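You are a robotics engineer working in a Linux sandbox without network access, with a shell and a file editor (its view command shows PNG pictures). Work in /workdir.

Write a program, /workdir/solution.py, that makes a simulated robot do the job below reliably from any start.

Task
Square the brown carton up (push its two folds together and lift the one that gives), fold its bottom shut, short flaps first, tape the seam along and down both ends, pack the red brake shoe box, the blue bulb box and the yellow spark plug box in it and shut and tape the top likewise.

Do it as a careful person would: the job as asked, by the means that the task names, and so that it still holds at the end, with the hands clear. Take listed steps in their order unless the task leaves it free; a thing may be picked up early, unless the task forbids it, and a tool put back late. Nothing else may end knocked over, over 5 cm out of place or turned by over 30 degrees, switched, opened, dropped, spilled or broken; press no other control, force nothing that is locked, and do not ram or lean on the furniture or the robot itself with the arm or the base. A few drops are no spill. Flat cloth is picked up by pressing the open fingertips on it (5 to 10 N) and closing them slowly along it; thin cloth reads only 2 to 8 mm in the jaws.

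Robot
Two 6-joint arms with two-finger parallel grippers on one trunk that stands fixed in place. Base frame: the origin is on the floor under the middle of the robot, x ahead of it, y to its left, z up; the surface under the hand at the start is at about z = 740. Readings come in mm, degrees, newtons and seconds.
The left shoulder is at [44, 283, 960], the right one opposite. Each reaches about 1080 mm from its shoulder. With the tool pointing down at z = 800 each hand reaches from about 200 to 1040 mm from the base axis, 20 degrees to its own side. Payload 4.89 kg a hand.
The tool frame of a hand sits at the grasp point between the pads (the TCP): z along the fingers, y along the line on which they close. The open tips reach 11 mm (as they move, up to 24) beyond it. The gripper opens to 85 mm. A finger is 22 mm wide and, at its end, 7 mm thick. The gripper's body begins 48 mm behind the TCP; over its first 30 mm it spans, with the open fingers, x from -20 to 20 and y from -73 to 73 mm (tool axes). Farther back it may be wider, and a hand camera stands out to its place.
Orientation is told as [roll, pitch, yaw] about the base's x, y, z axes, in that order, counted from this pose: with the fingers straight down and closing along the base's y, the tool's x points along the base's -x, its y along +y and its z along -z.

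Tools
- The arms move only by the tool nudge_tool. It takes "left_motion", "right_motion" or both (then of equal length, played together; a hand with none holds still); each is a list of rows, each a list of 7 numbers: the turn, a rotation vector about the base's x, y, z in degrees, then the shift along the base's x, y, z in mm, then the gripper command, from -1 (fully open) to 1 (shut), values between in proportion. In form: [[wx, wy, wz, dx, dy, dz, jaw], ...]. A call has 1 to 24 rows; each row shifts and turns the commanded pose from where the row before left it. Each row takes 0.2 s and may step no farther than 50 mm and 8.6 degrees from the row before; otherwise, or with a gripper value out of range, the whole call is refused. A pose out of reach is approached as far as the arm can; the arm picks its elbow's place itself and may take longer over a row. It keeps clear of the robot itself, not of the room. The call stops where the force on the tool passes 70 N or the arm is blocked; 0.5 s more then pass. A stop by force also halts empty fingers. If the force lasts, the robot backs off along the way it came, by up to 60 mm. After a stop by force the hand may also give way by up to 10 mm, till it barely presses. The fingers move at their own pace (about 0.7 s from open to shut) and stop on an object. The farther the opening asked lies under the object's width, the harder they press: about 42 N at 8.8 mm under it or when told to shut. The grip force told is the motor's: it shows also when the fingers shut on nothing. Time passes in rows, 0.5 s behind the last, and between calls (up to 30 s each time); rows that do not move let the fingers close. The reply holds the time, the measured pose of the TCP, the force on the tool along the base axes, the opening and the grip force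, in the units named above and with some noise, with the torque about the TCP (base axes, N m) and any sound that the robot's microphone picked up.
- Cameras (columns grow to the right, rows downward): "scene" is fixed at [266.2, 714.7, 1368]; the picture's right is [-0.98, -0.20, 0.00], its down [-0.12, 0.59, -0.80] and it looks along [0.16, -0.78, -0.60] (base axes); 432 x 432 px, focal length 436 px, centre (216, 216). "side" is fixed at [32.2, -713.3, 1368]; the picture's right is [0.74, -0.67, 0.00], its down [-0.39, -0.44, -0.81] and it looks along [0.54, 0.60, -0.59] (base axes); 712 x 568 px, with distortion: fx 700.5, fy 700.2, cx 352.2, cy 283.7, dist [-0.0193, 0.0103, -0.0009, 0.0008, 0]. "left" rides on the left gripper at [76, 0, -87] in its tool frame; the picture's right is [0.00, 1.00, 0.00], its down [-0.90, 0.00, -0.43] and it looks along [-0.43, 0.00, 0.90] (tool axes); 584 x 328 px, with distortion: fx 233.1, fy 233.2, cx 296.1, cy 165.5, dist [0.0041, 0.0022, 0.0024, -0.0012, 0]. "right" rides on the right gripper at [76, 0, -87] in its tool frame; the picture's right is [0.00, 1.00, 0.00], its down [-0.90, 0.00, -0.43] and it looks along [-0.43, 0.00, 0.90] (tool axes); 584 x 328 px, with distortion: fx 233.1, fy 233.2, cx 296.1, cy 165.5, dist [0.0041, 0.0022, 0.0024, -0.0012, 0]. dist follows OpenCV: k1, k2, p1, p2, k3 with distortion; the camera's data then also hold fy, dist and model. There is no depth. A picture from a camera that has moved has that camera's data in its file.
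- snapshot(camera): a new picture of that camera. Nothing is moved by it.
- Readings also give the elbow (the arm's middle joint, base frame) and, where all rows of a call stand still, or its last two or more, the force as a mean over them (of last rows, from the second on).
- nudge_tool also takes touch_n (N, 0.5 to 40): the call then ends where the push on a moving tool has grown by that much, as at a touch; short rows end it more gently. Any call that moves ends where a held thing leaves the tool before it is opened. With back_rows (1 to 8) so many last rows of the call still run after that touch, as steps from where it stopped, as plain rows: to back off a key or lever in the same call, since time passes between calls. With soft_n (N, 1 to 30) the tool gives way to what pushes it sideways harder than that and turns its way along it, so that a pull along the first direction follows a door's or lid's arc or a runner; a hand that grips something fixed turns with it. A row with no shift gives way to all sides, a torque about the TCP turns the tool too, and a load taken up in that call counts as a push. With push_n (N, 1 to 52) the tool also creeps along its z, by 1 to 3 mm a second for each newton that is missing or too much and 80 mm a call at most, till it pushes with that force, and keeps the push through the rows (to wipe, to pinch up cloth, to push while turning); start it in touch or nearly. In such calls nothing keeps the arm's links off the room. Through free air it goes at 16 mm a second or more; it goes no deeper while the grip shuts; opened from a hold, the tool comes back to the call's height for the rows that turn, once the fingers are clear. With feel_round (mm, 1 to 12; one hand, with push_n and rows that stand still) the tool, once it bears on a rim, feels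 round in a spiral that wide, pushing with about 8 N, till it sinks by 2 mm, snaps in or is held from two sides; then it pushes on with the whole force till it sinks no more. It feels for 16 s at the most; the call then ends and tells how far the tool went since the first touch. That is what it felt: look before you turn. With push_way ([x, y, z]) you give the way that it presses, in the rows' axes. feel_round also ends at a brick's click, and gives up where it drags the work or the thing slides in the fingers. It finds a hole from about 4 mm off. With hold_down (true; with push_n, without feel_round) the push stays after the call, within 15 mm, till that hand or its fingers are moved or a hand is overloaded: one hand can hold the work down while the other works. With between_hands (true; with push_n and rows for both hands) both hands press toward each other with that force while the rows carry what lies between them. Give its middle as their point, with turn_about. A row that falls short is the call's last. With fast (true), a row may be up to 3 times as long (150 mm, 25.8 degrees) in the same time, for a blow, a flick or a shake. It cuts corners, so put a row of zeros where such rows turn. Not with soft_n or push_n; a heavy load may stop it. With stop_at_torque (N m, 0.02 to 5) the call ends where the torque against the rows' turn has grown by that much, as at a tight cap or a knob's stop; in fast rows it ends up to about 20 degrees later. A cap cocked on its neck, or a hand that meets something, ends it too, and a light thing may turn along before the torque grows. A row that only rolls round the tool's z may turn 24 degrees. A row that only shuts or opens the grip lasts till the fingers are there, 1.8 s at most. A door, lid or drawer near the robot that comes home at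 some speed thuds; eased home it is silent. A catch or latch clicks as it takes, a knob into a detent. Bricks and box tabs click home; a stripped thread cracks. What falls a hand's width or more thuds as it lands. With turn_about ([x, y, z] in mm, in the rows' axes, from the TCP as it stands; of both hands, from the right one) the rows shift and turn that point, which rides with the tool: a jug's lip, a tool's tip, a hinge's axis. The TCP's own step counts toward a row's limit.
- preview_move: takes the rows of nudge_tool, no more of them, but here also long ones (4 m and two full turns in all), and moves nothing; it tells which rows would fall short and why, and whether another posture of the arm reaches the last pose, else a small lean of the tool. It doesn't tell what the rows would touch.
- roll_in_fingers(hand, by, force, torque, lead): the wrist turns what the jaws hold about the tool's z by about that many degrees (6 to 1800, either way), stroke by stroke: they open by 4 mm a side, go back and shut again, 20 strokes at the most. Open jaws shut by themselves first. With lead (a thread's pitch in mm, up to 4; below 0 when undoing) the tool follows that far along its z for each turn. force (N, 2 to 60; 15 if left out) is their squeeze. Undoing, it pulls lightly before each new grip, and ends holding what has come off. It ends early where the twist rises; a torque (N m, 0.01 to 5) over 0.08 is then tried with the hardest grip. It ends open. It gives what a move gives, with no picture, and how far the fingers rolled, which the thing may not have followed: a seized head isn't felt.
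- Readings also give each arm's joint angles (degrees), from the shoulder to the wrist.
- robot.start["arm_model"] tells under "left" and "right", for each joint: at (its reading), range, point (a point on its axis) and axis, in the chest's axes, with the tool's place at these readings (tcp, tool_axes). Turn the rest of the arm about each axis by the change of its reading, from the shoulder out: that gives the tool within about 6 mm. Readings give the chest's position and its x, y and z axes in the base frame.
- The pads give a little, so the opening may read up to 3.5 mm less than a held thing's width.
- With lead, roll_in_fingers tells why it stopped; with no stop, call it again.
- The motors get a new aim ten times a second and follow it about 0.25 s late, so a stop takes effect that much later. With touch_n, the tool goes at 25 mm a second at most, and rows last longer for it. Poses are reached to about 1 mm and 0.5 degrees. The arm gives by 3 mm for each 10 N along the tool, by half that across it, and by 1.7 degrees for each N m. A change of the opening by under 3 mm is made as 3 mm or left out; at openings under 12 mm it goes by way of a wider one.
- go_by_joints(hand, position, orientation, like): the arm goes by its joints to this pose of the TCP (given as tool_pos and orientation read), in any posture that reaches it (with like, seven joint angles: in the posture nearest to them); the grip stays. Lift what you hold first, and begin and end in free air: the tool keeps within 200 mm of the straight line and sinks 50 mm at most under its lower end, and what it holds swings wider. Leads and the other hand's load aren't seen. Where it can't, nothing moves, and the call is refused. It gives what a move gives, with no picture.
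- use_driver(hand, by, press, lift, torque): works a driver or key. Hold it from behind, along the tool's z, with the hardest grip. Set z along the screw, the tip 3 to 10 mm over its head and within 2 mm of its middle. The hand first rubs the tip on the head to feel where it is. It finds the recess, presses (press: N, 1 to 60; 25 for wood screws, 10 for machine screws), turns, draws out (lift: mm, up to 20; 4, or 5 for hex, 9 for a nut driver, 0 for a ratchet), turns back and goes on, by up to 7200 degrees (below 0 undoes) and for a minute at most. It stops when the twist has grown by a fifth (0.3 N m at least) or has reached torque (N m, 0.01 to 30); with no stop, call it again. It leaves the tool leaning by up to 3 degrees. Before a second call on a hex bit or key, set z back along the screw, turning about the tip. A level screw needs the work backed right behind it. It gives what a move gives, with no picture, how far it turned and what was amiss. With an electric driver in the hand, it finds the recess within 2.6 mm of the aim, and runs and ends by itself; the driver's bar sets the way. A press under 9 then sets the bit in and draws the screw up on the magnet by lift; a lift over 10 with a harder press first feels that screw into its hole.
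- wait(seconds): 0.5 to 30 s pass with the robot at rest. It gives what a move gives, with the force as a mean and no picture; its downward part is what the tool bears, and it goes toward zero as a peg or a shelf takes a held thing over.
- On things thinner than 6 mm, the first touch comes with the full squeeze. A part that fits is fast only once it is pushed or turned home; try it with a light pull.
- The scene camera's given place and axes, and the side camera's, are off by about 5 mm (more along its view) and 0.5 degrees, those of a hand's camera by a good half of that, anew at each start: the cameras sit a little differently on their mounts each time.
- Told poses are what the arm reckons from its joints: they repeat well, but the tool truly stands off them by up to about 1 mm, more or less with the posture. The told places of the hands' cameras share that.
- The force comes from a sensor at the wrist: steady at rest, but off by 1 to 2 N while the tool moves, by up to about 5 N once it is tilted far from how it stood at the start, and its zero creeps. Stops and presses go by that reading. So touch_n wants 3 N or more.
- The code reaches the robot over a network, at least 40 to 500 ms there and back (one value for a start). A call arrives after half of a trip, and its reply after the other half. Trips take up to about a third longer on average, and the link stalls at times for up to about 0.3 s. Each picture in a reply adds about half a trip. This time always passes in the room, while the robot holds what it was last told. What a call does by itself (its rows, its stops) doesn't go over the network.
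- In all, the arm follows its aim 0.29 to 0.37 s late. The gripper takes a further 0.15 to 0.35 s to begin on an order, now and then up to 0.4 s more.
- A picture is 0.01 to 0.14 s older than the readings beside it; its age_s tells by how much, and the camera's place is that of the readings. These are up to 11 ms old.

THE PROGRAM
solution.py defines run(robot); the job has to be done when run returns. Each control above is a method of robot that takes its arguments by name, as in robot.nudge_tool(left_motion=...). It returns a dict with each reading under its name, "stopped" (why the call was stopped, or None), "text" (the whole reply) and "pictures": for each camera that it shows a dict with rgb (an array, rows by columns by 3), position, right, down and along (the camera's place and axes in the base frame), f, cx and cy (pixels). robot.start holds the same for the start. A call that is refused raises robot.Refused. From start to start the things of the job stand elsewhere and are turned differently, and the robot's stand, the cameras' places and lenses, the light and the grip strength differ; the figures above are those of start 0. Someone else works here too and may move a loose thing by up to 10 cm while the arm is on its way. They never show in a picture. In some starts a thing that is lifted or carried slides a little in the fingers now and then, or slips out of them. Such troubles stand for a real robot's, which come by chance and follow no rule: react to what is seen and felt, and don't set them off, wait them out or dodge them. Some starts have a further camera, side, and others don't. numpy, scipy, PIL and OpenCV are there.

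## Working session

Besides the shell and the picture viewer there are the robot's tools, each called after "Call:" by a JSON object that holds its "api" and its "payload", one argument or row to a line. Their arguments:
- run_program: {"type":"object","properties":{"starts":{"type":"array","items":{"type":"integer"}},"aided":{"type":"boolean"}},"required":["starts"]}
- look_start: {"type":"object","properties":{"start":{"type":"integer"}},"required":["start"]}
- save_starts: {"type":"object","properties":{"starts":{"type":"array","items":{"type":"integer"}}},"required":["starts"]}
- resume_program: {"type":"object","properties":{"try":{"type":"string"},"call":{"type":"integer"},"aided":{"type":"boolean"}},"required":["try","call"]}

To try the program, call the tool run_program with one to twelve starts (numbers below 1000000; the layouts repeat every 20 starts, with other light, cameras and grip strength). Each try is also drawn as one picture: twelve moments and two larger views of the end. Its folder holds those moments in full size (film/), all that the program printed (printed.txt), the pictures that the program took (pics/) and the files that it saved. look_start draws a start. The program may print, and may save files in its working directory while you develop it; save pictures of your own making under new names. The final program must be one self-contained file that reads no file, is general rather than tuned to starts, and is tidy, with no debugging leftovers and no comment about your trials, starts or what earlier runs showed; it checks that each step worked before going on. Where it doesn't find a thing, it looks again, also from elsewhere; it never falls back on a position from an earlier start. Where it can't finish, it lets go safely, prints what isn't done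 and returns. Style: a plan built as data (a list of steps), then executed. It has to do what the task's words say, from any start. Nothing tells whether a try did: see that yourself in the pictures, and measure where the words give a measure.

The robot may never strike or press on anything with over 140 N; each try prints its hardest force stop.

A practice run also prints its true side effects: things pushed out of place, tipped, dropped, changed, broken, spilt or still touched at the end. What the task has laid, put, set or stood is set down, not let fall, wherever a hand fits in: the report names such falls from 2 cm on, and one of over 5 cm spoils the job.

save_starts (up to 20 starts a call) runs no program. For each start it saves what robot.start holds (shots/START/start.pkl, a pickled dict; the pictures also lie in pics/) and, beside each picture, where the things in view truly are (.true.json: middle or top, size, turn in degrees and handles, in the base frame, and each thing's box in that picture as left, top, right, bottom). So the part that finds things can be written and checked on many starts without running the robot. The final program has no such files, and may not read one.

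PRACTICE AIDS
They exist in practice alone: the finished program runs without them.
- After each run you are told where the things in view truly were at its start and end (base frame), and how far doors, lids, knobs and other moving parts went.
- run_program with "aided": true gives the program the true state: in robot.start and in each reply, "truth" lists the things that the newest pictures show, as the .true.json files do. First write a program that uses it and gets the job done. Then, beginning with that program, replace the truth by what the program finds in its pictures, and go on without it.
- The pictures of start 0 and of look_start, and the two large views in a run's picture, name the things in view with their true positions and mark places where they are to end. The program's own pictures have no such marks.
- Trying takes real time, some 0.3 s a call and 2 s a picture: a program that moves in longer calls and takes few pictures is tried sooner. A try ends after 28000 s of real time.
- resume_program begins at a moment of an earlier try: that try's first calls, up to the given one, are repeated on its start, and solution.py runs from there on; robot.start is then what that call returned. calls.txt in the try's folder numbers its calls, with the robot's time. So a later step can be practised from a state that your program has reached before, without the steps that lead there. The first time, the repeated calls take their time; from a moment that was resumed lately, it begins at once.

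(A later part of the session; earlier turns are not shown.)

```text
truly, parts that move: brown carton back top flap turns from 90 (shut) to 0 (open) degrees: 0 at the start, 0 to 0 on the way, 0 at the end; brown carton right top flap turns from 90 (shut) to 0 (open) degrees: -0 at the start, -0 to -0 on the way, -0 at the end; brown carton back wall turns from 90 (shut) to 0 (open) degrees: 178 at the start, 178 to 178 on the way, 178 at the end; brown carton right wall turns from 90 (shut) to 0 (open) degrees: 2 at the start, 2 to 2 on the way, 2 at the end; brown carton front top flap turns from 90 (shut) to 0 (open) degrees: 0 at the start, 0 to 0 on the way, 0 at the end; brown carton left top flap turns from 90 (shut) to 0 (open) degrees: 0 at the start, 0 to 0 on the way, 0 at the end; brown carton back bottom flap turns from 90 (shut) to 0 (open) degrees: 0 at the start, 0 to 0 on the way, 0 at the end; brown carton left wall turns from 90 (shut) to 0 (open) degrees: 2 at the start, 2 to 2 on the way, 2 at the end

start 6: the program ran to its end; ended at 16 s after 12 calls; force stops 0; side effects: none; picture: runs/034_start6/film.png
truly, at the start (base frame, mm): brown carton middle [376.0, -216.0, 742.0], turned -28.0 degrees; red brake shoe box middle [401.0, 241.0, 776.0], turned -19.0 degrees; brown carton inside top [355.0, -255.0, 828.0], turned -28.0 degrees; blue bulb box middle [366.0, 158.0, 780.0], turned -23.0 degrees; yellow spark plug box middle [334.0, 79.0, 771.0], turned -26.0 degrees; spares board middle [366.0, 158.0, 749.0], turned -23.0 degrees; brown carton back bottom flap middle [483.0, -378.0, 752.0], turned to 0.0 degrees (shut 90.0, open 0.0); water tub middle [766.0, 250.0, 767.0], turned -90.0 degrees; brown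 carton back wall middle [526.0, -295.0, 752.0], turned to 178.0 degrees (shut 90.0, open 0.0); carton leaflet middle [811.0, -206.0, 873.0], turned -83.0 degrees; brown carton right top flap middle [599.0, -231.0, 745.0], turned to -0.0 degrees (shut 90.0, open 0.0); red tape gun middle [432.0, -598.0, 769.0], turned -9.0 degrees; brown carton front top flap middle [419.0, -133.0, 742.0], turned to 0.0 degrees (shut 90.0, open 0.0); brown carton left top flap middle [386.0, -120.0, 749.0], turned to 0.0 degrees (shut 90.0, open 0.0); brown carton back top flap middle [570.0, -211.0, 752.0], turned to 0.0 degrees (shut 90.0, open 0.0); yellow duster middle [609.0, -793.0, 762.0], its own corners [[669.0, -770.0, 745.0], [715.0, -834.0, 757.0], [559.0, -734.0, 783.0], [605.0, -703.0, 741.0]], 20% lying open
truly, at the end (base frame, mm): brown carton middle [376.0, -216.0, 742.0], turned -28.0 degrees; red brake shoe box middle [401.0, 241.0, 776.0], turned -19.0 degrees; brown carton inside top [355.0, -255.0, 828.0], turned -28.0 degrees; blue bulb box middle [366.0, 158.0, 780.0], turned -23.0 degrees; yellow spark plug box middle [334.0, 79.0, 771.0], turned -26.0 degrees; red tape gun middle [432.0, -598.0, 769.0], turned -9.0 degrees; spares board middle [366.0, 158.0, 749.0], turned -23.0 degrees; yellow duster middle [609.0, -793.0, 762.0], its own corners [[669.0, -770.0, 745.0], [715.0, -834.0, 757.0], [559.0, -734.0, 783.0], [605.0, -703.0, 741.0]], 20% lying open; brown carton back bottom flap middle [483.0, -378.0, 752.0], turned to 0.0 degrees (shut 90.0, open 0.0); brown carton right bottom flap middle [515.0, -391.0, 745.0], turned to -0.0 degrees (shut 90.0, open 0.0); brown carton left top flap middle [386.0, -120.0, 749.0], turned to 0.0 degrees (shut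 90.0, open 0.0); brown carton back wall middle [526.0, -295.0, 752.0], turned to 178.0 degrees (shut 90.0, open 0.0); brown carton front top flap middle [419.0, -133.0, 742.0], turned to 0.0 degrees (shut 90.0, open 0.0); brown carton front bottom flap middle [332.0, -299.0, 742.0], turned to 0.0 degrees (shut 90.0, open 0.0); brown carton left bottom flap middle [303.0, -279.0, 749.0], turned to 0.0 degrees (shut 90.0, open 0.0)
truly, parts that move: brown carton back bottom flap turns from 90 (shut) to 0 (open) degrees: 0 at the start, 0 to 0 on the way, 0 at the end; brown carton back wall turns from 90 (shut) to 0 (open) degrees: 178 at the start, 178 to 178 on the way, 178 at the end; brown carton right top flap turns from 90 (shut) to 0 (open) degrees: -0 at the start, -0 to -0 on the way, -0 at the end; brown carton front top flap turns from 90 (shut) to 0 (open) degrees: 0 at the start, 0 to 0 on the way, 0 at the end; brown carton left top flap turns from 90 (shut) to 0 (open) degrees: 0 at the start, 0 to 0 on the way, 0 at the end; brown carton back top flap turns from 90 (shut) to 0 (open) degrees: 0 at the start, 0 to 0 on the way, 0 at the end; brown carton left wall turns from 90 (shut) to 0 (open) degrees: 2 at the start, 2 to 2 on the way, 2 at the end; brown carton front bottom flap turns from 90 (shut) to 0 (open) degrees: 0 at the start, 0 to 0 on the way, 0 at the end

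start 7: the program ran to its end; ended at 13 s after 12 calls; force stops 0; side effects: none; picture: runs/034_start7/film.png
truly, at the start (base frame, mm): red brake shoe box middle [526.0, 262.0, 776.0], turned -79.0 degrees; brown carton inside top [374.0, -30.0, 828.0], turned -99.0 degrees; blue bulb box middle [437.0, 250.0, 780.0], turned -83.0 degrees; yellow spark plug box middle [353.0, 240.0, 771.0], turned -86.0 degrees; water tub middle [816.0, 350.0, 767.0], turned -90.0 degrees; brown carton front top flap middle [511.0, -50.0, 742.0], turned to 0.0 degrees (shut 90.0, open 0.0); brown carton back top flap middle [486.0, -218.0, 752.0], turned to 0.0 degrees (shut 90.0, open 0.0); brown carton left top flap middle [512.0, -15.0, 749.0], turned to 0.0 degrees (shut 90.0, open 0.0); brown carton right top flap middle [477.0, -252.0, 745.0], turned to -0.0 degrees (shut 90.0, open 0.0); brown carton left wall middle [423.0, -2.0, 749.0], turned to 2.0 degrees (shut 90.0, open 0.0); brown carton back wall middle [393.0, -204.0, 752.0], turned to 178.0 degrees (shut 90.0, open 0.0); brown carton right wall middle [388.0, -239.0, 745.0], turned to 2.0 degrees (shut 90.0, open 0.0); carton leaflet middle [837.0, -19.0, 873.0], turned -84.0 degrees; spares board middle [437.0, 250.0, 749.0], turned -83.0 degrees; brown carton left bottom flap middle [334.0, 12.0, 749.0], turned to 0.0 degrees (shut 90.0, open 0.0); brown carton front bottom flap middle [325.0, -22.0, 742.0], turned to 0.0 degrees (shut 90.0, open 0.0)
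truly, at the end (base frame, mm): brown carton middle [418.0, -36.0, 742.0], turned -99.0 degrees; red brake shoe box middle [526.0, 262.0, 776.0], turned -79.0 degrees; brown carton inside top [374.0, -30.0, 828.0], turned -99.0 degrees; blue bulb box middle [437.0, 250.0, 780.0], turned -83.0 degrees; yellow spark plug box middle [353.0, 240.0, 771.0], turned -86.0 degrees; red tape gun middle [528.0, -494.0, 769.0], turned 6.0 degrees; spares board middle [437.0, 250.0, 749.0], turned -83.0 degrees; yellow duster middle [659.0, -693.0, 762.0], its own corners [[719.0, -670.0, 745.0], [765.0, -734.0, 757.0], [609.0, -634.0, 783.0], [655.0, -603.0, 741.0]], 20% lying open; brown carton right top flap middle [477.0, -252.0, 745.0], turned to -0.0 degrees (shut 90.0, open 0.0); brown carton back top flap middle [486.0, -218.0, 752.0], turned to 0.0 degrees (shut 90.0, open 0.0); brown carton left wall middle [423.0, -2.0, 749.0], turned to 2.0 degrees (shut 90.0, open 0.0); brown carton left top flap middle [512.0, -15.0, 749.0], turned to 0.0 degrees (shut 90.0, open 0.0); brown carton left bottom flap middle [334.0, 12.0, 749.0], turned to 0.0 degrees (shut 90.0, open 0.0); brown carton right wall middle [388.0, -239.0, 745.0], turned to 2.0 degrees (shut 90.0, open 0.0); brown carton back wall middle [393.0, -204.0, 752.0], turned to 178.0 degrees (shut 90.0, open 0.0); brown carton front top flap middle [511.0, -50.0, 742.0], turned to 0.0 degrees (shut 90.0, open 0.0)
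truly, parts that move: brown carton front top flap turns from 90 (shut) to 0 (open) degrees: 0 at the start, 0 to 0 on the way, 0 at the end; brown carton back top flap turns from 90 (shut) to 0 (open) degrees: 0 at the start, 0 to 0 on the way, 0 at the end; brown carton left top flap turns from 90 (shut) to 0 (open) degrees: 0 at the start, 0 to 0 on the way, 0 at the end; brown carton right top flap turns from 90 (shut) to 0 (open) degrees: -0 at the start, -0 to -0 on the way, -0 at the end; brown carton left wall turns from 90 (shut) to 0 (open) degrees: 2 at the start, 2 to 2 on the way, 2 at the end; brown carton back wall turns from 90 (shut) to 0 (open) degrees: 178 at the start, 178 to 178 on the way, 178 at the end; brown carton right wall turns from 90 (shut) to 0 (open) degrees: 2 at the start, 2 to 2 on the way, 2 at the end; brown carton left bottom flap turns from 90 (shut) to 0 (open) degrees: 0 at the start, 0 to 0 on the way, 0 at the end

start 8: the program ran to its end; ended at 14 s after 12 calls; force stops 0; side effects: none; picture: runs/034_start8/film.png
truly, at the start (base frame, mm): red brake shoe box middle [429.0, 83.0, 776.0], turned 141.0 degrees; brown carton inside top [375.0, -171.0, 828.0], turned -88.0 degrees; blue bulb box middle [489.0, 150.0, 780.0], turned 138.0 degrees; yellow spark plug box middle [546.0, 213.0, 771.0], turned 134.0 degrees; brown carton back top flap middle [519.0, -336.0, 752.0], turned to 0.0 degrees (shut 90.0, open 0.0); brown carton right top flap middle [517.0, -371.0, 745.0], turned to -0.0 degrees (shut 90.0, open 0.0); brown carton back wall middle [426.0, -339.0, 752.0], turned to 178.0 degrees (shut 90.0, open 0.0); brown carton front top flap middle [513.0, -166.0, 742.0], turned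 to 0.0 degrees (shut 90.0, open 0.0); brown carton right wall middle [427.0, -374.0, 745.0], turned to 2.0 degrees (shut 90.0, open 0.0); water tub middle [816.0, 250.0, 767.0], turned -90.0 degrees; brown carton left top flap middle [508.0, -131.0, 749.0], turned to 0.0 degrees (shut 90.0, open 0.0); brown carton left wall middle [418.0, -134.0, 749.0], turned to 2.0 degrees (shut 90.0, open 0.0); carton leaflet middle [844.0, -120.0, 873.0], turned -96.0 degrees; brown carton back bottom flap middle [332.0, -343.0, 752.0], turned to 0.0 degrees (shut 90.0, open 0.0); brown carton right bottom flap middle [337.0, -378.0, 745.0], turned to -0.0 degrees (shut 90.0, open 0.0); spares board middle [489.0, 150.0, 749.0], turned 138.0 degrees
truly, at the end (base frame, mm): brown carton middle [419.0, -169.0, 742.0], turned -88.0 degrees; red brake shoe box middle [429.0, 83.0, 776.0], turned 141.0 degrees; brown carton inside top [375.0, -171.0, 828.0], turned -88.0 degrees; blue bulb box middle [489.0, 150.0, 780.0], turned 138.0 degrees; yellow spark plug box middle [546.0, 213.0, 771.0], turned 134.0 degrees; red tape gun middle [487.0, -609.0, 769.0], turned -6.0 degrees; spares board middle [489.0, 150.0, 749.0], turned 138.0 degrees; yellow duster middle [659.0, -793.0, 762.0], its own corners [[719.0, -770.0, 745.0], [765.0, -834.0, 757.0], [609.0, -734.0, 783.0], [655.0, -703.0, 741.0]], 20% lying open; brown carton right top flap middle [517.0, -371.0, 745.0], turned to -0.0 degrees (shut 90.0, open 0.0); brown carton right wall middle [427.0, -374.0, 745.0], turned to 2.0 degrees (shut 90.0, open 0.0); brown carton back top flap middle [519.0, -336.0, 752.0], turned to 0.0 degrees (shut 90.0, open 0.0); brown carton back wall middle [426.0, -339.0, 752.0], turned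 to 178.0 degrees (shut 90.0, open 0.0); brown carton right bottom flap middle [337.0, -378.0, 745.0], turned to -0.0 degrees (shut 90.0, open 0.0); brown carton left top flap middle [508.0, -131.0, 749.0], turned to 0.0 degrees (shut 90.0, open 0.0); brown carton left wall middle [418.0, -134.0, 749.0], turned to 2.0 degrees (shut 90.0, open 0.0); brown carton back bottom flap middle [332.0, -343.0, 752.0], turned to 0.0 degrees (shut 90.0, open 0.0)
truly, parts that move: brown carton back top flap turns from 90 (shut) to 0 (open) degrees: 0 at the start, 0 to 0 on the way, 0 at the end; brown carton right top flap turns from 90 (shut) to 0 (open) degrees: -0 at the start, -0 to -0 on the way, -0 at the end; brown carton back wall turns from 90 (shut) to 0 (open) degrees: 178 at the start, 178 to 178 on the way, 178 at the end; brown carton front top flap turns from 90 (shut) to 0 (open) degrees: 0 at the start, 0 to 0 on the way, 0 at the end; brown carton right wall turns from 90 (shut) to 0 (open) degrees: 2 at the start, 2 to 2 on the way, 2 at the end; brown carton left top flap turns from 90 (shut) to 0 (open) degrees: 0 at the start, 0 to 0 on the way, 0 at the end; brown carton left wall turns from 90 (shut) to 0 (open) degrees: 2 at the start, 2 to 2 on the way, 2 at the end; brown carton back bottom flap turns from 90 (shut) to 0 (open) degrees: 0 at the start, 0 to 0 on the way, 0 at the end

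start 9: the program ran to its end; ended at 15 s after 12 calls; force stops 0; side effects: none; picture: runs/034_start9/film.png
truly, at the start (base frame, mm): brown carton middle [433.0, -202.0, 742.0], turned -36.0 degrees; red brake shoe box middle [301.0, 102.0, 776.0], turned 84.0 degrees; brown carton inside top [407.0, -238.0, 828.0], turned -36.0 degrees; blue bulb box middle [390.0, 87.0, 780.0], turned 81.0 degrees; yellow spark plug box middle [474.0, 74.0, 771.0], turned 77.0 degrees; brown carton right bottom flap middle [547.0, -395.0, 745.0], turned to -0.0 degrees (shut 90.0, open 0.0); brown carton back bottom flap middle [516.0, -377.0, 752.0], turned to 0.0 degrees (shut 90.0, open 0.0); carton leaflet middle [826.0, -333.0, 873.0], turned -102.0 degrees; brown carton back wall middle [571.0, -301.0, 752.0], turned to 178.0 degrees (shut 90.0, open 0.0); brown carton right top flap middle [652.0, -248.0, 745.0], turned to 0.0 degrees (shut 90.0, open 0.0); red tape gun middle [469.0, -650.0, 769.0], turned -4.0 degrees; brown carton back top flap middle [625.0, -225.0, 752.0], turned to 0.0 degrees (shut 90.0, open 0.0); spares board middle [390.0, 87.0, 749.0], turned 81.0 degrees; water tub middle [766.0, 200.0, 767.0], turned -90.0 degrees; brown carton front bottom flap middle [378.0, -278.0, 742.0], turned to 0.0 degrees (shut 90.0, open 0.0); brown carton left top flap middle [456.0, -109.0, 749.0], turned to 0.0 degrees (shut 90.0, open 0.0)
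truly, at the end (base frame, mm): brown carton middle [433.0, -202.0, 742.0], turned -36.0 degrees; red brake shoe box middle [301.0, 102.0, 776.0], turned 84.0 degrees; brown carton inside top [407.0, -238.0, 828.0], turned -36.0 degrees; blue bulb box middle [390.0, 87.0, 780.0], turned 81.0 degrees; yellow spark plug box middle [474.0, 74.0, 771.0], turned 77.0 degrees; red tape gun middle [469.0, -650.0, 769.0], turned -4.0 degrees; spares board middle [390.0, 87.0, 749.0], turned 81.0 degrees; yellow duster middle [609.0, -843.0, 762.0], its own corners [[669.0, -820.0, 745.0], [715.0, -884.0, 757.0], [559.0, -784.0, 783.0], [605.0, -753.0, 741.0]], 20% lying open; brown carton left top flap middle [456.0, -109.0, 749.0], turned to 0.0 degrees (shut 90.0, open 0.0); brown carton front top flap middle [487.0, -126.0, 742.0], turned to 0.0 degrees (shut 90.0, open 0.0); brown carton right bottom flap middle [547.0, -395.0, 745.0], turned to -0.0 degrees (shut 90.0, open 0.0); brown carton back bottom flap middle [516.0, -377.0, 752.0], turned to 0.0 degrees (shut 90.0, open 0.0); brown carton left wall middle [404.0, -182.0, 749.0], turned to 2.0 degrees (shut 90.0, open 0.0); brown carton back wall middle [571.0, -301.0, 752.0], turned to 178.0 degrees (shut 90.0, open 0.0)
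truly, parts that move: brown carton right bottom flap turns from 90 (shut) to 0 (open) degrees: -0 at the start, -0 to -0 on the way, -0 at the end; brown carton back bottom flap turns from 90 (shut) to 0 (open) degrees: 0 at the start, 0 to 0 on the way, 0 at the end; brown carton back wall turns from 90 (shut) to 0 (open) degrees: 178 at the start, 178 to 178 on the way, 178 at the end; brown carton right top flap turns from 90 (shut) to 0 (open) degrees: 0 at the start, 0 to 0 on the way, 0 at the end; brown carton back top flap turns from 90 (shut) to 0 (open) degrees: 0 at the start, 0 to 0 on the way, 0 at the end; brown carton front bottom flap turns from 90 (shut) to 0 (open) degrees: 0 at the start, 0 to 0 on the way, 0 at the end; brown carton left top flap turns from 90 (shut) to 0 (open) degrees: 0 at the start, 0 to 0 on the way, 0 at the end; brown carton front top flap turns from 90 (shut) to 0 (open) degrees: 0 at the start, 0 to 0 on the way, 0 at the end
```

```bash
cd /workdir; ls; ls runs | tail -30; wc -l dev/*.py
```

```text
__pycache__
dev
pics
runs
shots
solution.py
start0
014_start2
015_start14
016_start14
017_start14
018_start14
019_start14
020_start14
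021_start14
022_start14
023_start14
024_start14
025_start14
026_start14
027_start14
028_start14
029_start14
030_start14
031_start14
032_start14
033_start14
034_start0
034_start1
034_start2
034_start3
034_start4
034_start5
034_start6
034_start7
034_start8
034_start9
   41 dev/aid.py
  213 dev/core.py
   11 dev/crop.py
   31 dev/e_over.py
   15 dev/e_tape.py
   39 dev/geo.py
  117 dev/lib.py
   34 dev/lib0.py
   13 dev/mont.py
  156 dev/motion.py
   65 dev/paths.py
   12 dev/tab.py
   31 dev/x1.py
   16 dev/x2.py
   17 dev/x3.py
  811 total
```

```bash
cd /workdir; cat dev/core.py dev/motion.py
```

```text
import cv2
import numpy as np
from scipy import ndimage, optimize
from scipy.spatial.transform import Rotation

X, Y, Z = np.eye(3)
HANDS = ('left', 'right')
OTHER = {'left': 'right', 'right': 'left'}
TABLE = 740.0


# ---------------------------------------------------------------- geometry

def vec(*v):
    return np.array(v, float)


def unit(v):
    v = np.asarray(v, float)
    return v / np.linalg.norm(v, axis=-1, keepdims=True)


def sind(a):
    return np.sin(np.radians(a))


def cosd(a):
    return np.cos(np.radians(a))


def wrap(a, mid=0.0, period=360.0):
    return (a - mid + period / 2) % period - period / 2 + mid


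def heading(a):
    return vec(cosd(a), sind(a), 0)


def bearing(v):
    return np.degrees(np.arctan2(v[1], v[0]))


def cross(a, b):
    return a[..., [1, 2, 0]] * b[..., [2, 0, 1]] - a[..., [2, 0, 1]] * b[..., [1, 2, 0]]


def rot(axis, degrees):
    x, y, z = unit(axis)
    K = np.array([[0, -z, y], [z, 0, -x], [-y, x, 0]])
    return np.eye(3) + sind(degrees) * K + (1 - cosd(degrees)) * K @ K


def pose(p=(0, 0, 0), R=np.eye(3)):
    T = np.eye(4)
    T[:3, :3], T[:3, 3] = R, p
    return T


def flat_pose(x, y, yaw, z=TABLE):
    return pose((x, y, z), rot(Z, yaw))


def aim(p, z, x):
    """The pose at p with its z along z and its x as near as can be to x."""
    z = unit(z)
    x = unit(x - z * (x @ z))
    return pose(p, np.column_stack([x, cross(z, x), z]))


def shifted(T, d):
    return pose(T[:3, 3] + d, T[:3, :3])


def place(T, points):
    return np.asarray(points, float) @ T[:3, :3].T + T[:3, 3]


def inv(T):
    return np.linalg.inv(T)


def turn_between(A, B):
    return Rotation.from_matrix(B[:3, :3] @ A[:3, :3].T).as_rotvec(degrees=True)


def blend(A, B, t):
    R = Rotation.from_rotvec(turn_between(A, B) * t, degrees=True).as_matrix()
    return pose(A[:3, 3] + (B[:3, 3] - A[:3, 3]) * t, R @ A[:3, :3])


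def apart(A, B):
    """Distance in mm and angle in degrees between two poses."""
    return np.linalg.norm(A[:3, 3] - B[:3, 3]), np.linalg.norm(turn_between(A, B))


def yaw_of(T):
    return bearing(T[:3, 0])


# ---------------------------------------------------------------- the arms

SHOULDER = vec(60, -420, 960)
UPPER_ARM, FOREARM, SIDE_STEP, WRIST, HAND = 425.0, 392.0, 134.0, 100.0, 242.0
JOINT_RANGE = np.array([[-160, 160], [-88, 105], [14, 158], [-60, 266], [16, 150], [-170, 170]], float)
MIRROR = np.diag([1.0, -1.0, 1.0, 1.0])
LENS = pose((76, 0, -87), rot(Y, -25.53))


def joints_for(hand, T):
    """Joint angles (elbow up) for an array of tool poses; nan where out of reach."""
    T = MIRROR @ T @ MIRROR if hand == 'left' else np.asarray(T)
    x, z = T[..., :3, 0], T[..., :3, 2]
    w = T[..., :3, 3] - HAND * z - SHOULDER
    with np.errstate(invalid='ignore', divide='ignore'):
        q1 = np.arctan2(w[..., 1], w[..., 0]) - np.arcsin(SIDE_STEP / np.hypot(w[..., 0], w[..., 1]))
        out = np.stack([np.cos(q1), np.sin(q1), 0 * q1], -1)
        side = cross(Z, out)
        q5 = np.arccos((z * side).sum(-1))
        d = unit(cross(z, side))
        far, high = ((w - WRIST * d) * out).sum(-1), (w - WRIST * d)[..., 2]
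        q3 = np.arccos((far ** 2 + high ** 2 - UPPER_ARM ** 2 - FOREARM ** 2) / (2 * UPPER_ARM * FOREARM))
        q2 = np.arctan2(far, high) - np.arctan2(FOREARM * np.sin(q3), UPPER_ARM + FOREARM * np.cos(q3))
        q4 = q2 + q3 + np.arctan2(d[..., 2], (d * out).sum(-1))
        q6 = np.arctan2((cross(x, d) * z).sum(-1), -(d * x).sum(-1))
    return wrap(np.degrees(np.stack([q1, q2, q3, q4, q5, q6], -1)), JOINT_RANGE.mean(1))


def skeleton(hand, q):
    """The tool poses and the link spheres (centres, radii) for an array of joint angles."""
    q1, q2, q3, q4, q5, q6 = np.radians(q).T[:, :, None]
    out = np.cos(q1) * X + np.sin(q1) * Y
    side = cross(Z, out)
    elbow = SHOULDER + UPPER_ARM * (np.sin(q2) * out + np.cos(q2) * Z)
    wrist = elbow + FOREARM * (np.sin(q2 + q3) * out + np.cos(q2 + q3) * Z)
    d = np.cos(q2 + q3 - q4) * out - np.sin(q2 + q3 - q4) * Z
    z = np.cos(q5) * side + np.sin(q5) * cross(side, d)
    x = -np.cos(q6) * d - np.sin(q6) * cross(z, d)
    knee = wrist + SIDE_STEP * side
    hub = knee + WRIST * d
    T = np.tile(np.eye(4), (len(q), 1, 1))
    T[:, :3] = np.stack([x, cross(z, x), z, hub + HAND * z], -1)
    foot = SHOULDER + 0 * out
    links = [(foot - 100 * Z, foot + 20 * Z, 66, 2), (foot + 138 * side, elbow + 138 * side, 62, 7),
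             (elbow + 175 * side + (foot - elbow) / 28, elbow, 72, 1),
             (elbow + 70 * side, elbow + 20 * side, 60, 2), (elbow + 7 * side, wrist + 7 * side, 46, 8),
             (wrist - 8 * side, knee, 43, 4), (knee - 18 * d, hub, 43, 3), (hub - 16 * z, hub + 135 * z, 43, 5)]
    centres = np.stack([a + (b - a) * t for a, b, _, n in links for t in np.linspace(0, 1, n)], 1)
    radii = np.concatenate([[r] * n for _, _, r, n in links])
    if hand == 'left':
        return MIRROR @ T @ MIRROR, centres * vec(1, -1, 1), radii
    return T, centres, radii


def tip_length(width):
    """How far the fingertips reach beyond the TCP at an opening."""
    return np.sqrt(56.8 ** 2 - (width / 2 - 5.44) ** 2) - 32.2


def hand_spheres(width):
    """Rows of x, y, z, radius in the tool frame: palm, knuckles, camera and cable box."""
    y = 24 + width / 3
    return np.array([(0, 0, -66, 24), (0, y, -56, 20), (0, -y, -56, 20), (0, 28, -82, 22), (0, -28, -82, 22),
                     (84, 0, -100, 26), (52, 0, -122, 18), (-48, 0, -110, 22)], float)


def finger_spheres(width):
    tip = tip_length(width)
    return np.array([(0, s * (width / 2 + y), tip - back, r) for s in (-1, 1)
                     for y, back, r in ((3, 9, 9), (5, 28, 11), (13, 48, 14))], float)


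class Block:
    """A box-shaped obstacle: the pose of its middle and its half sizes."""

    def __init__(self, T, half):
        self.T, self.half = T, np.asarray(half, float)

    def distance(self, points):
        d = np.abs((points - self.T[:3, 3]) @ self.T[:3, :3]) - self.half
        return np.linalg.norm(np.maximum(d, 0), axis=-1) + np.minimum(d.max(-1), 0)


TRUNK = {'plate': Block(pose((25, 0, 700)), (140, 572, 97)),
         'mast': Block(pose((-87, 0, 1150)), (32, 32, 360)),
         'head': Block(pose((-40, 0, 1520)), (60, 125, 60))}
TABLE_TOP = Block(pose((700, 0, TABLE - 100)), (540, 1200, 100))


def arm_spheres(hand, q, extra):
    """Link spheres followed by the spheres `extra`, which ride on the tool."""
    T, centres, radii = skeleton(hand, q)
    riding = np.einsum('nij,kj->nki', T[:, :3, :3], extra[:, :3]) + T[:, None, :3, 3]
    return np.concatenate([centres, riding], 1), np.concatenate([radii, extra[:, 3]])


def gap(a, b):
    """The least gap between two sets of spheres, for each moment."""
    d = np.linalg.norm(a[0][:, :, None] - b[0][:, None], axis=-1) - a[1][:, None] - b[1]
    return d.min((1, 2))


def clearances(hand, q, extra, blocks):
    """For each row of joint angles, the room in mm to each block, to the arm itself and to the joints' stops."""
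    centres, radii = arm_spheres(hand, q, extra)
    room = {name: (b.distance(centres[:, 3:]) - radii[3:]).min(1) for name, b in {**TRUNK, **blocks}.items()}

    def part(first, last=None):
        return centres[:, first:last], radii[first:last]

    room['itself'] = np.minimum(gap(part(0, 8), part(20)), gap(part(10, 20), part(30))) + 12
    room['joints'] = 20 + 10 * np.minimum(q - JOINT_RANGE[:, 0], JOINT_RANGE[:, 1] - q).min(1)
    room['reach'] = np.where(np.isnan(q).any(1), -999.0, 999.0)
    return {name: np.nan_to_num(r, nan=-998.0) for name, r in room.items()}


# ---------------------------------------------------------------- moving

class Trouble(Exception):
    """A step did not work out."""


DOWN = np.diag([-1.0, 1.0, -1.0])
SHUT, WIDE = 0.0, 85.0


class Arms:
    """The two arms: their commanded poses, their readings, and moves that keep clear of the known things."""

    def __init__(self, robot):
        self.robot, self.read = robot, dict(robot.start)
        self.aim = {h: self.pose(h) for h in HANDS}
        self.jaw = {h: SHUT if self.read[h + '_finger_force'] > 10 else min(self.width(h), WIDE) for h in HANDS}
        self.load = {h: np.zeros((0, 4)) for h in HANDS}
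        self.blocks = {'table': TABLE_TOP}
        self.random = np.random.default_rng(0)

    def pose(self, hand):
        R = Rotation.from_euler('xyz', self.read[hand + '_orientation'], degrees=True).as_matrix()
        return pose(self.read[hand + '_tool_pos'], R @ DOWN)

    def force(self, hand):
        return np.array(self.read[hand + '_wrist_force'], float)

    def torque(self, hand):
        return np.array(self.read[hand + '_wrist_torque'], float)

    def width(self, hand):
        return self.read[hand + '_grip_width']

    def wait(self, seconds=0.5):
        self.read.update(self.robot.wait(seconds=seconds))

    def run(self, paths, step=45.0, turn=8.0, **options):
        """Play the hands' lists of poses together. False if the robot stopped early."""
        paths = {h: [p] if np.ndim(p) == 2 else list(p) for h, p in paths.items()}
        at, moments = {h: self.aim[h] for h in paths}, []
        for goals in zip(*paths.values()):
            goals = dict(zip(paths, goals))
            n = int(max(np.ceil(np.max(np.divide(apart(at[h], goals[h]), (step, turn))) - 1e-6) for h in paths))
            n = max(n, 1)
            moments += [{h: blend(at[h], goals[h], (i + 1) / n) for h in paths} for i in range(n)]
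            at = goals
        while moments:
            rows = {h: [] for h in paths}
            for moment in moments[:24]:
                for h, T in moment.items():
                    row = [*turn_between(self.aim[h], T), *(T - self.aim[h])[:3, 3], 1 - 2 * self.jaw[h] / WIDE]
                    rows[h].append([float(x) for x in row])
                    self.aim[h] = T
            self.read.update(self.robot.nudge_tool(**{h + '_motion': r for h, r in rows.items()}, **options))
            if 'out of reach' in self.read['text']:
                self.read['stopped'] = self.read['stopped'] or 'a pose was out of reach'
            stopped = self.read['stopped']
            if not stopped:
                moments = moments[24:]
                continue
            self.aim.update({h: self.pose(h) for h in paths})
            if 'held thing' not in stopped or any(len(self.load[h]) for h in paths):
                return False
            # Empty fingers have merely parted from what they were pushing: go on from here.
            done = np.argmin([sum(sum(apart(self.aim[h], m[h])) for h in paths) for m in moments[:24]])
            return self.run({h: [m[h] for m in moments[done:]] for h in paths}, step, turn, **options)
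        return True

    def move(self, paths, **options):
        if not self.run(paths, **options):
            raise Trouble('a move was stopped: ' + self.read['stopped'])

    def shift(self, hand, d, **options):
        self.move({hand: shifted(self.aim[hand], d)}, **options)

    def touch(self, hand, d, newtons=3.0, step=4.0):
        """Go by d till something is felt. True if it was."""
        return not self.run({hand: shifted(self.aim[hand], d)}, step=step, touch_n=newtons)

    def grip(self, hand, width):
        self.jaw[hand] = width
        self.move({hand: self.aim[hand]})

    def spheres(self, hand, fingers=True):
        width = max(self.jaw[hand], self.width(hand))
        return np.vstack([hand_spheres(width)] + ([finger_spheres(width), self.load[hand]] if fingers else []))

    def room(self, hand, q):
        """Clearances of one arm at these joint angles, with the other arm where it is."""
        room = clearances(hand, q, self.spheres(hand), self.blocks)
        other = OTHER[hand]
        still = arm_spheres(other, joints_for(other, self.aim[other][None]), self.spheres(other))
        room['arm'] = np.nan_to_num(gap(arm_spheres(hand, q, self.spheres(hand)), still), nan=999.0)
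        return np.array(list(room.values()))

    def travel(self, hand, goal, margin=30.0):
        """Take a hand to a pose along a way that keeps clear of everything known."""
        ends = joints_for(hand, np.array([self.aim[hand], goal]))
        if not (np.abs(ends[1] - JOINT_RANGE.mean(1)) <= np.ptp(JOINT_RANGE, axis=1) / 2).all():
            raise Trouble('a pose is out of reach of the %s hand' % hand)
        at_ends = self.room(hand, ends) - 4

        def line(a, b, fine):
            return np.linspace(a, b, int(np.abs((b - a) * (1.6, 1.6, 1.2, 0.8, 0.8, 0.5)).max() / fine) + 2)

        def free(a, b):
            q = line(a, b, 3.0)
            away = np.abs(q[:, None] - ends).max(-1).T
            need = np.minimum(margin, (at_ends[:, :, None] + 0.8 * away).min(1))
            return (self.room(hand, q) >= need).all()

        way = self.find_way(hand, ends, free)
        for a, b in zip(way, way[1:]):
            self.move({hand: self.thin(skeleton(hand, line(a, b, 1.0))[0])})

    def find_way(self, hand, ends, free):
        """Corners of a free way in joint space: straight, over the top, or by two growing trees."""
        start, goal = ends
        lifted = [joints_for(hand, np.array([shifted(T, up * Z) for T in skeleton(hand, ends)[0]]))
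                  for up in (70, 150, 250)]
        ways = [[start, goal]] + [[start, *q[part], goal] for q in lifted if not np.isnan(q).any()
                                  for part in ([0], [1], [0, 1])]
        for way in ways:
            if all(free(a, b) for a, b in zip(way, way[1:])):
                return way
        trees = [[[start]], [[goal]]]
        for i in range(1500):
            grown, other = trees[i % 2], trees[1 - i % 2]
            target = start + (goal - start) * self.random.random() + self.random.normal(0, 20 + i / 40, 6)
            branch = min(grown, key=lambda b: np.linalg.norm(b[-1] - target))
            tip = branch[-1] + (target - branch[-1]) * min(1, 25 / np.linalg.norm(target - branch[-1]))
            if not free(branch[-1], tip):
                continue
            grown.append(branch + [tip])
            nearest = min(other, key=lambda b: np.linalg.norm(b[-1] - tip))
            if free(nearest[-1], tip):
                way = (grown[-1] + nearest[::-1])[::-1 if i % 2 else 1]
                short = [0]
                while short[-1] < len(way) - 1:
                    k = short[-1]
                    short.append(next(j for j in range(len(way) - 1, k, -1) if j == k + 1 or free(way[k], way[j])))
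                return [way[k] for k in short]
        raise Trouble('no free way for the %s hand' % hand)

    @staticmethod
    def thin(poses):
        """As few of these closely spaced poses as one row each allows."""
        kept = [poses[0]]
        for T, following in zip(poses[1:], poses[2:]):
            distance, angle = apart(kept[-1], following)
            if distance > 44 or angle > 7.9:
                kept.append(T)
        return kept[1:] + [poses[-1]]
```

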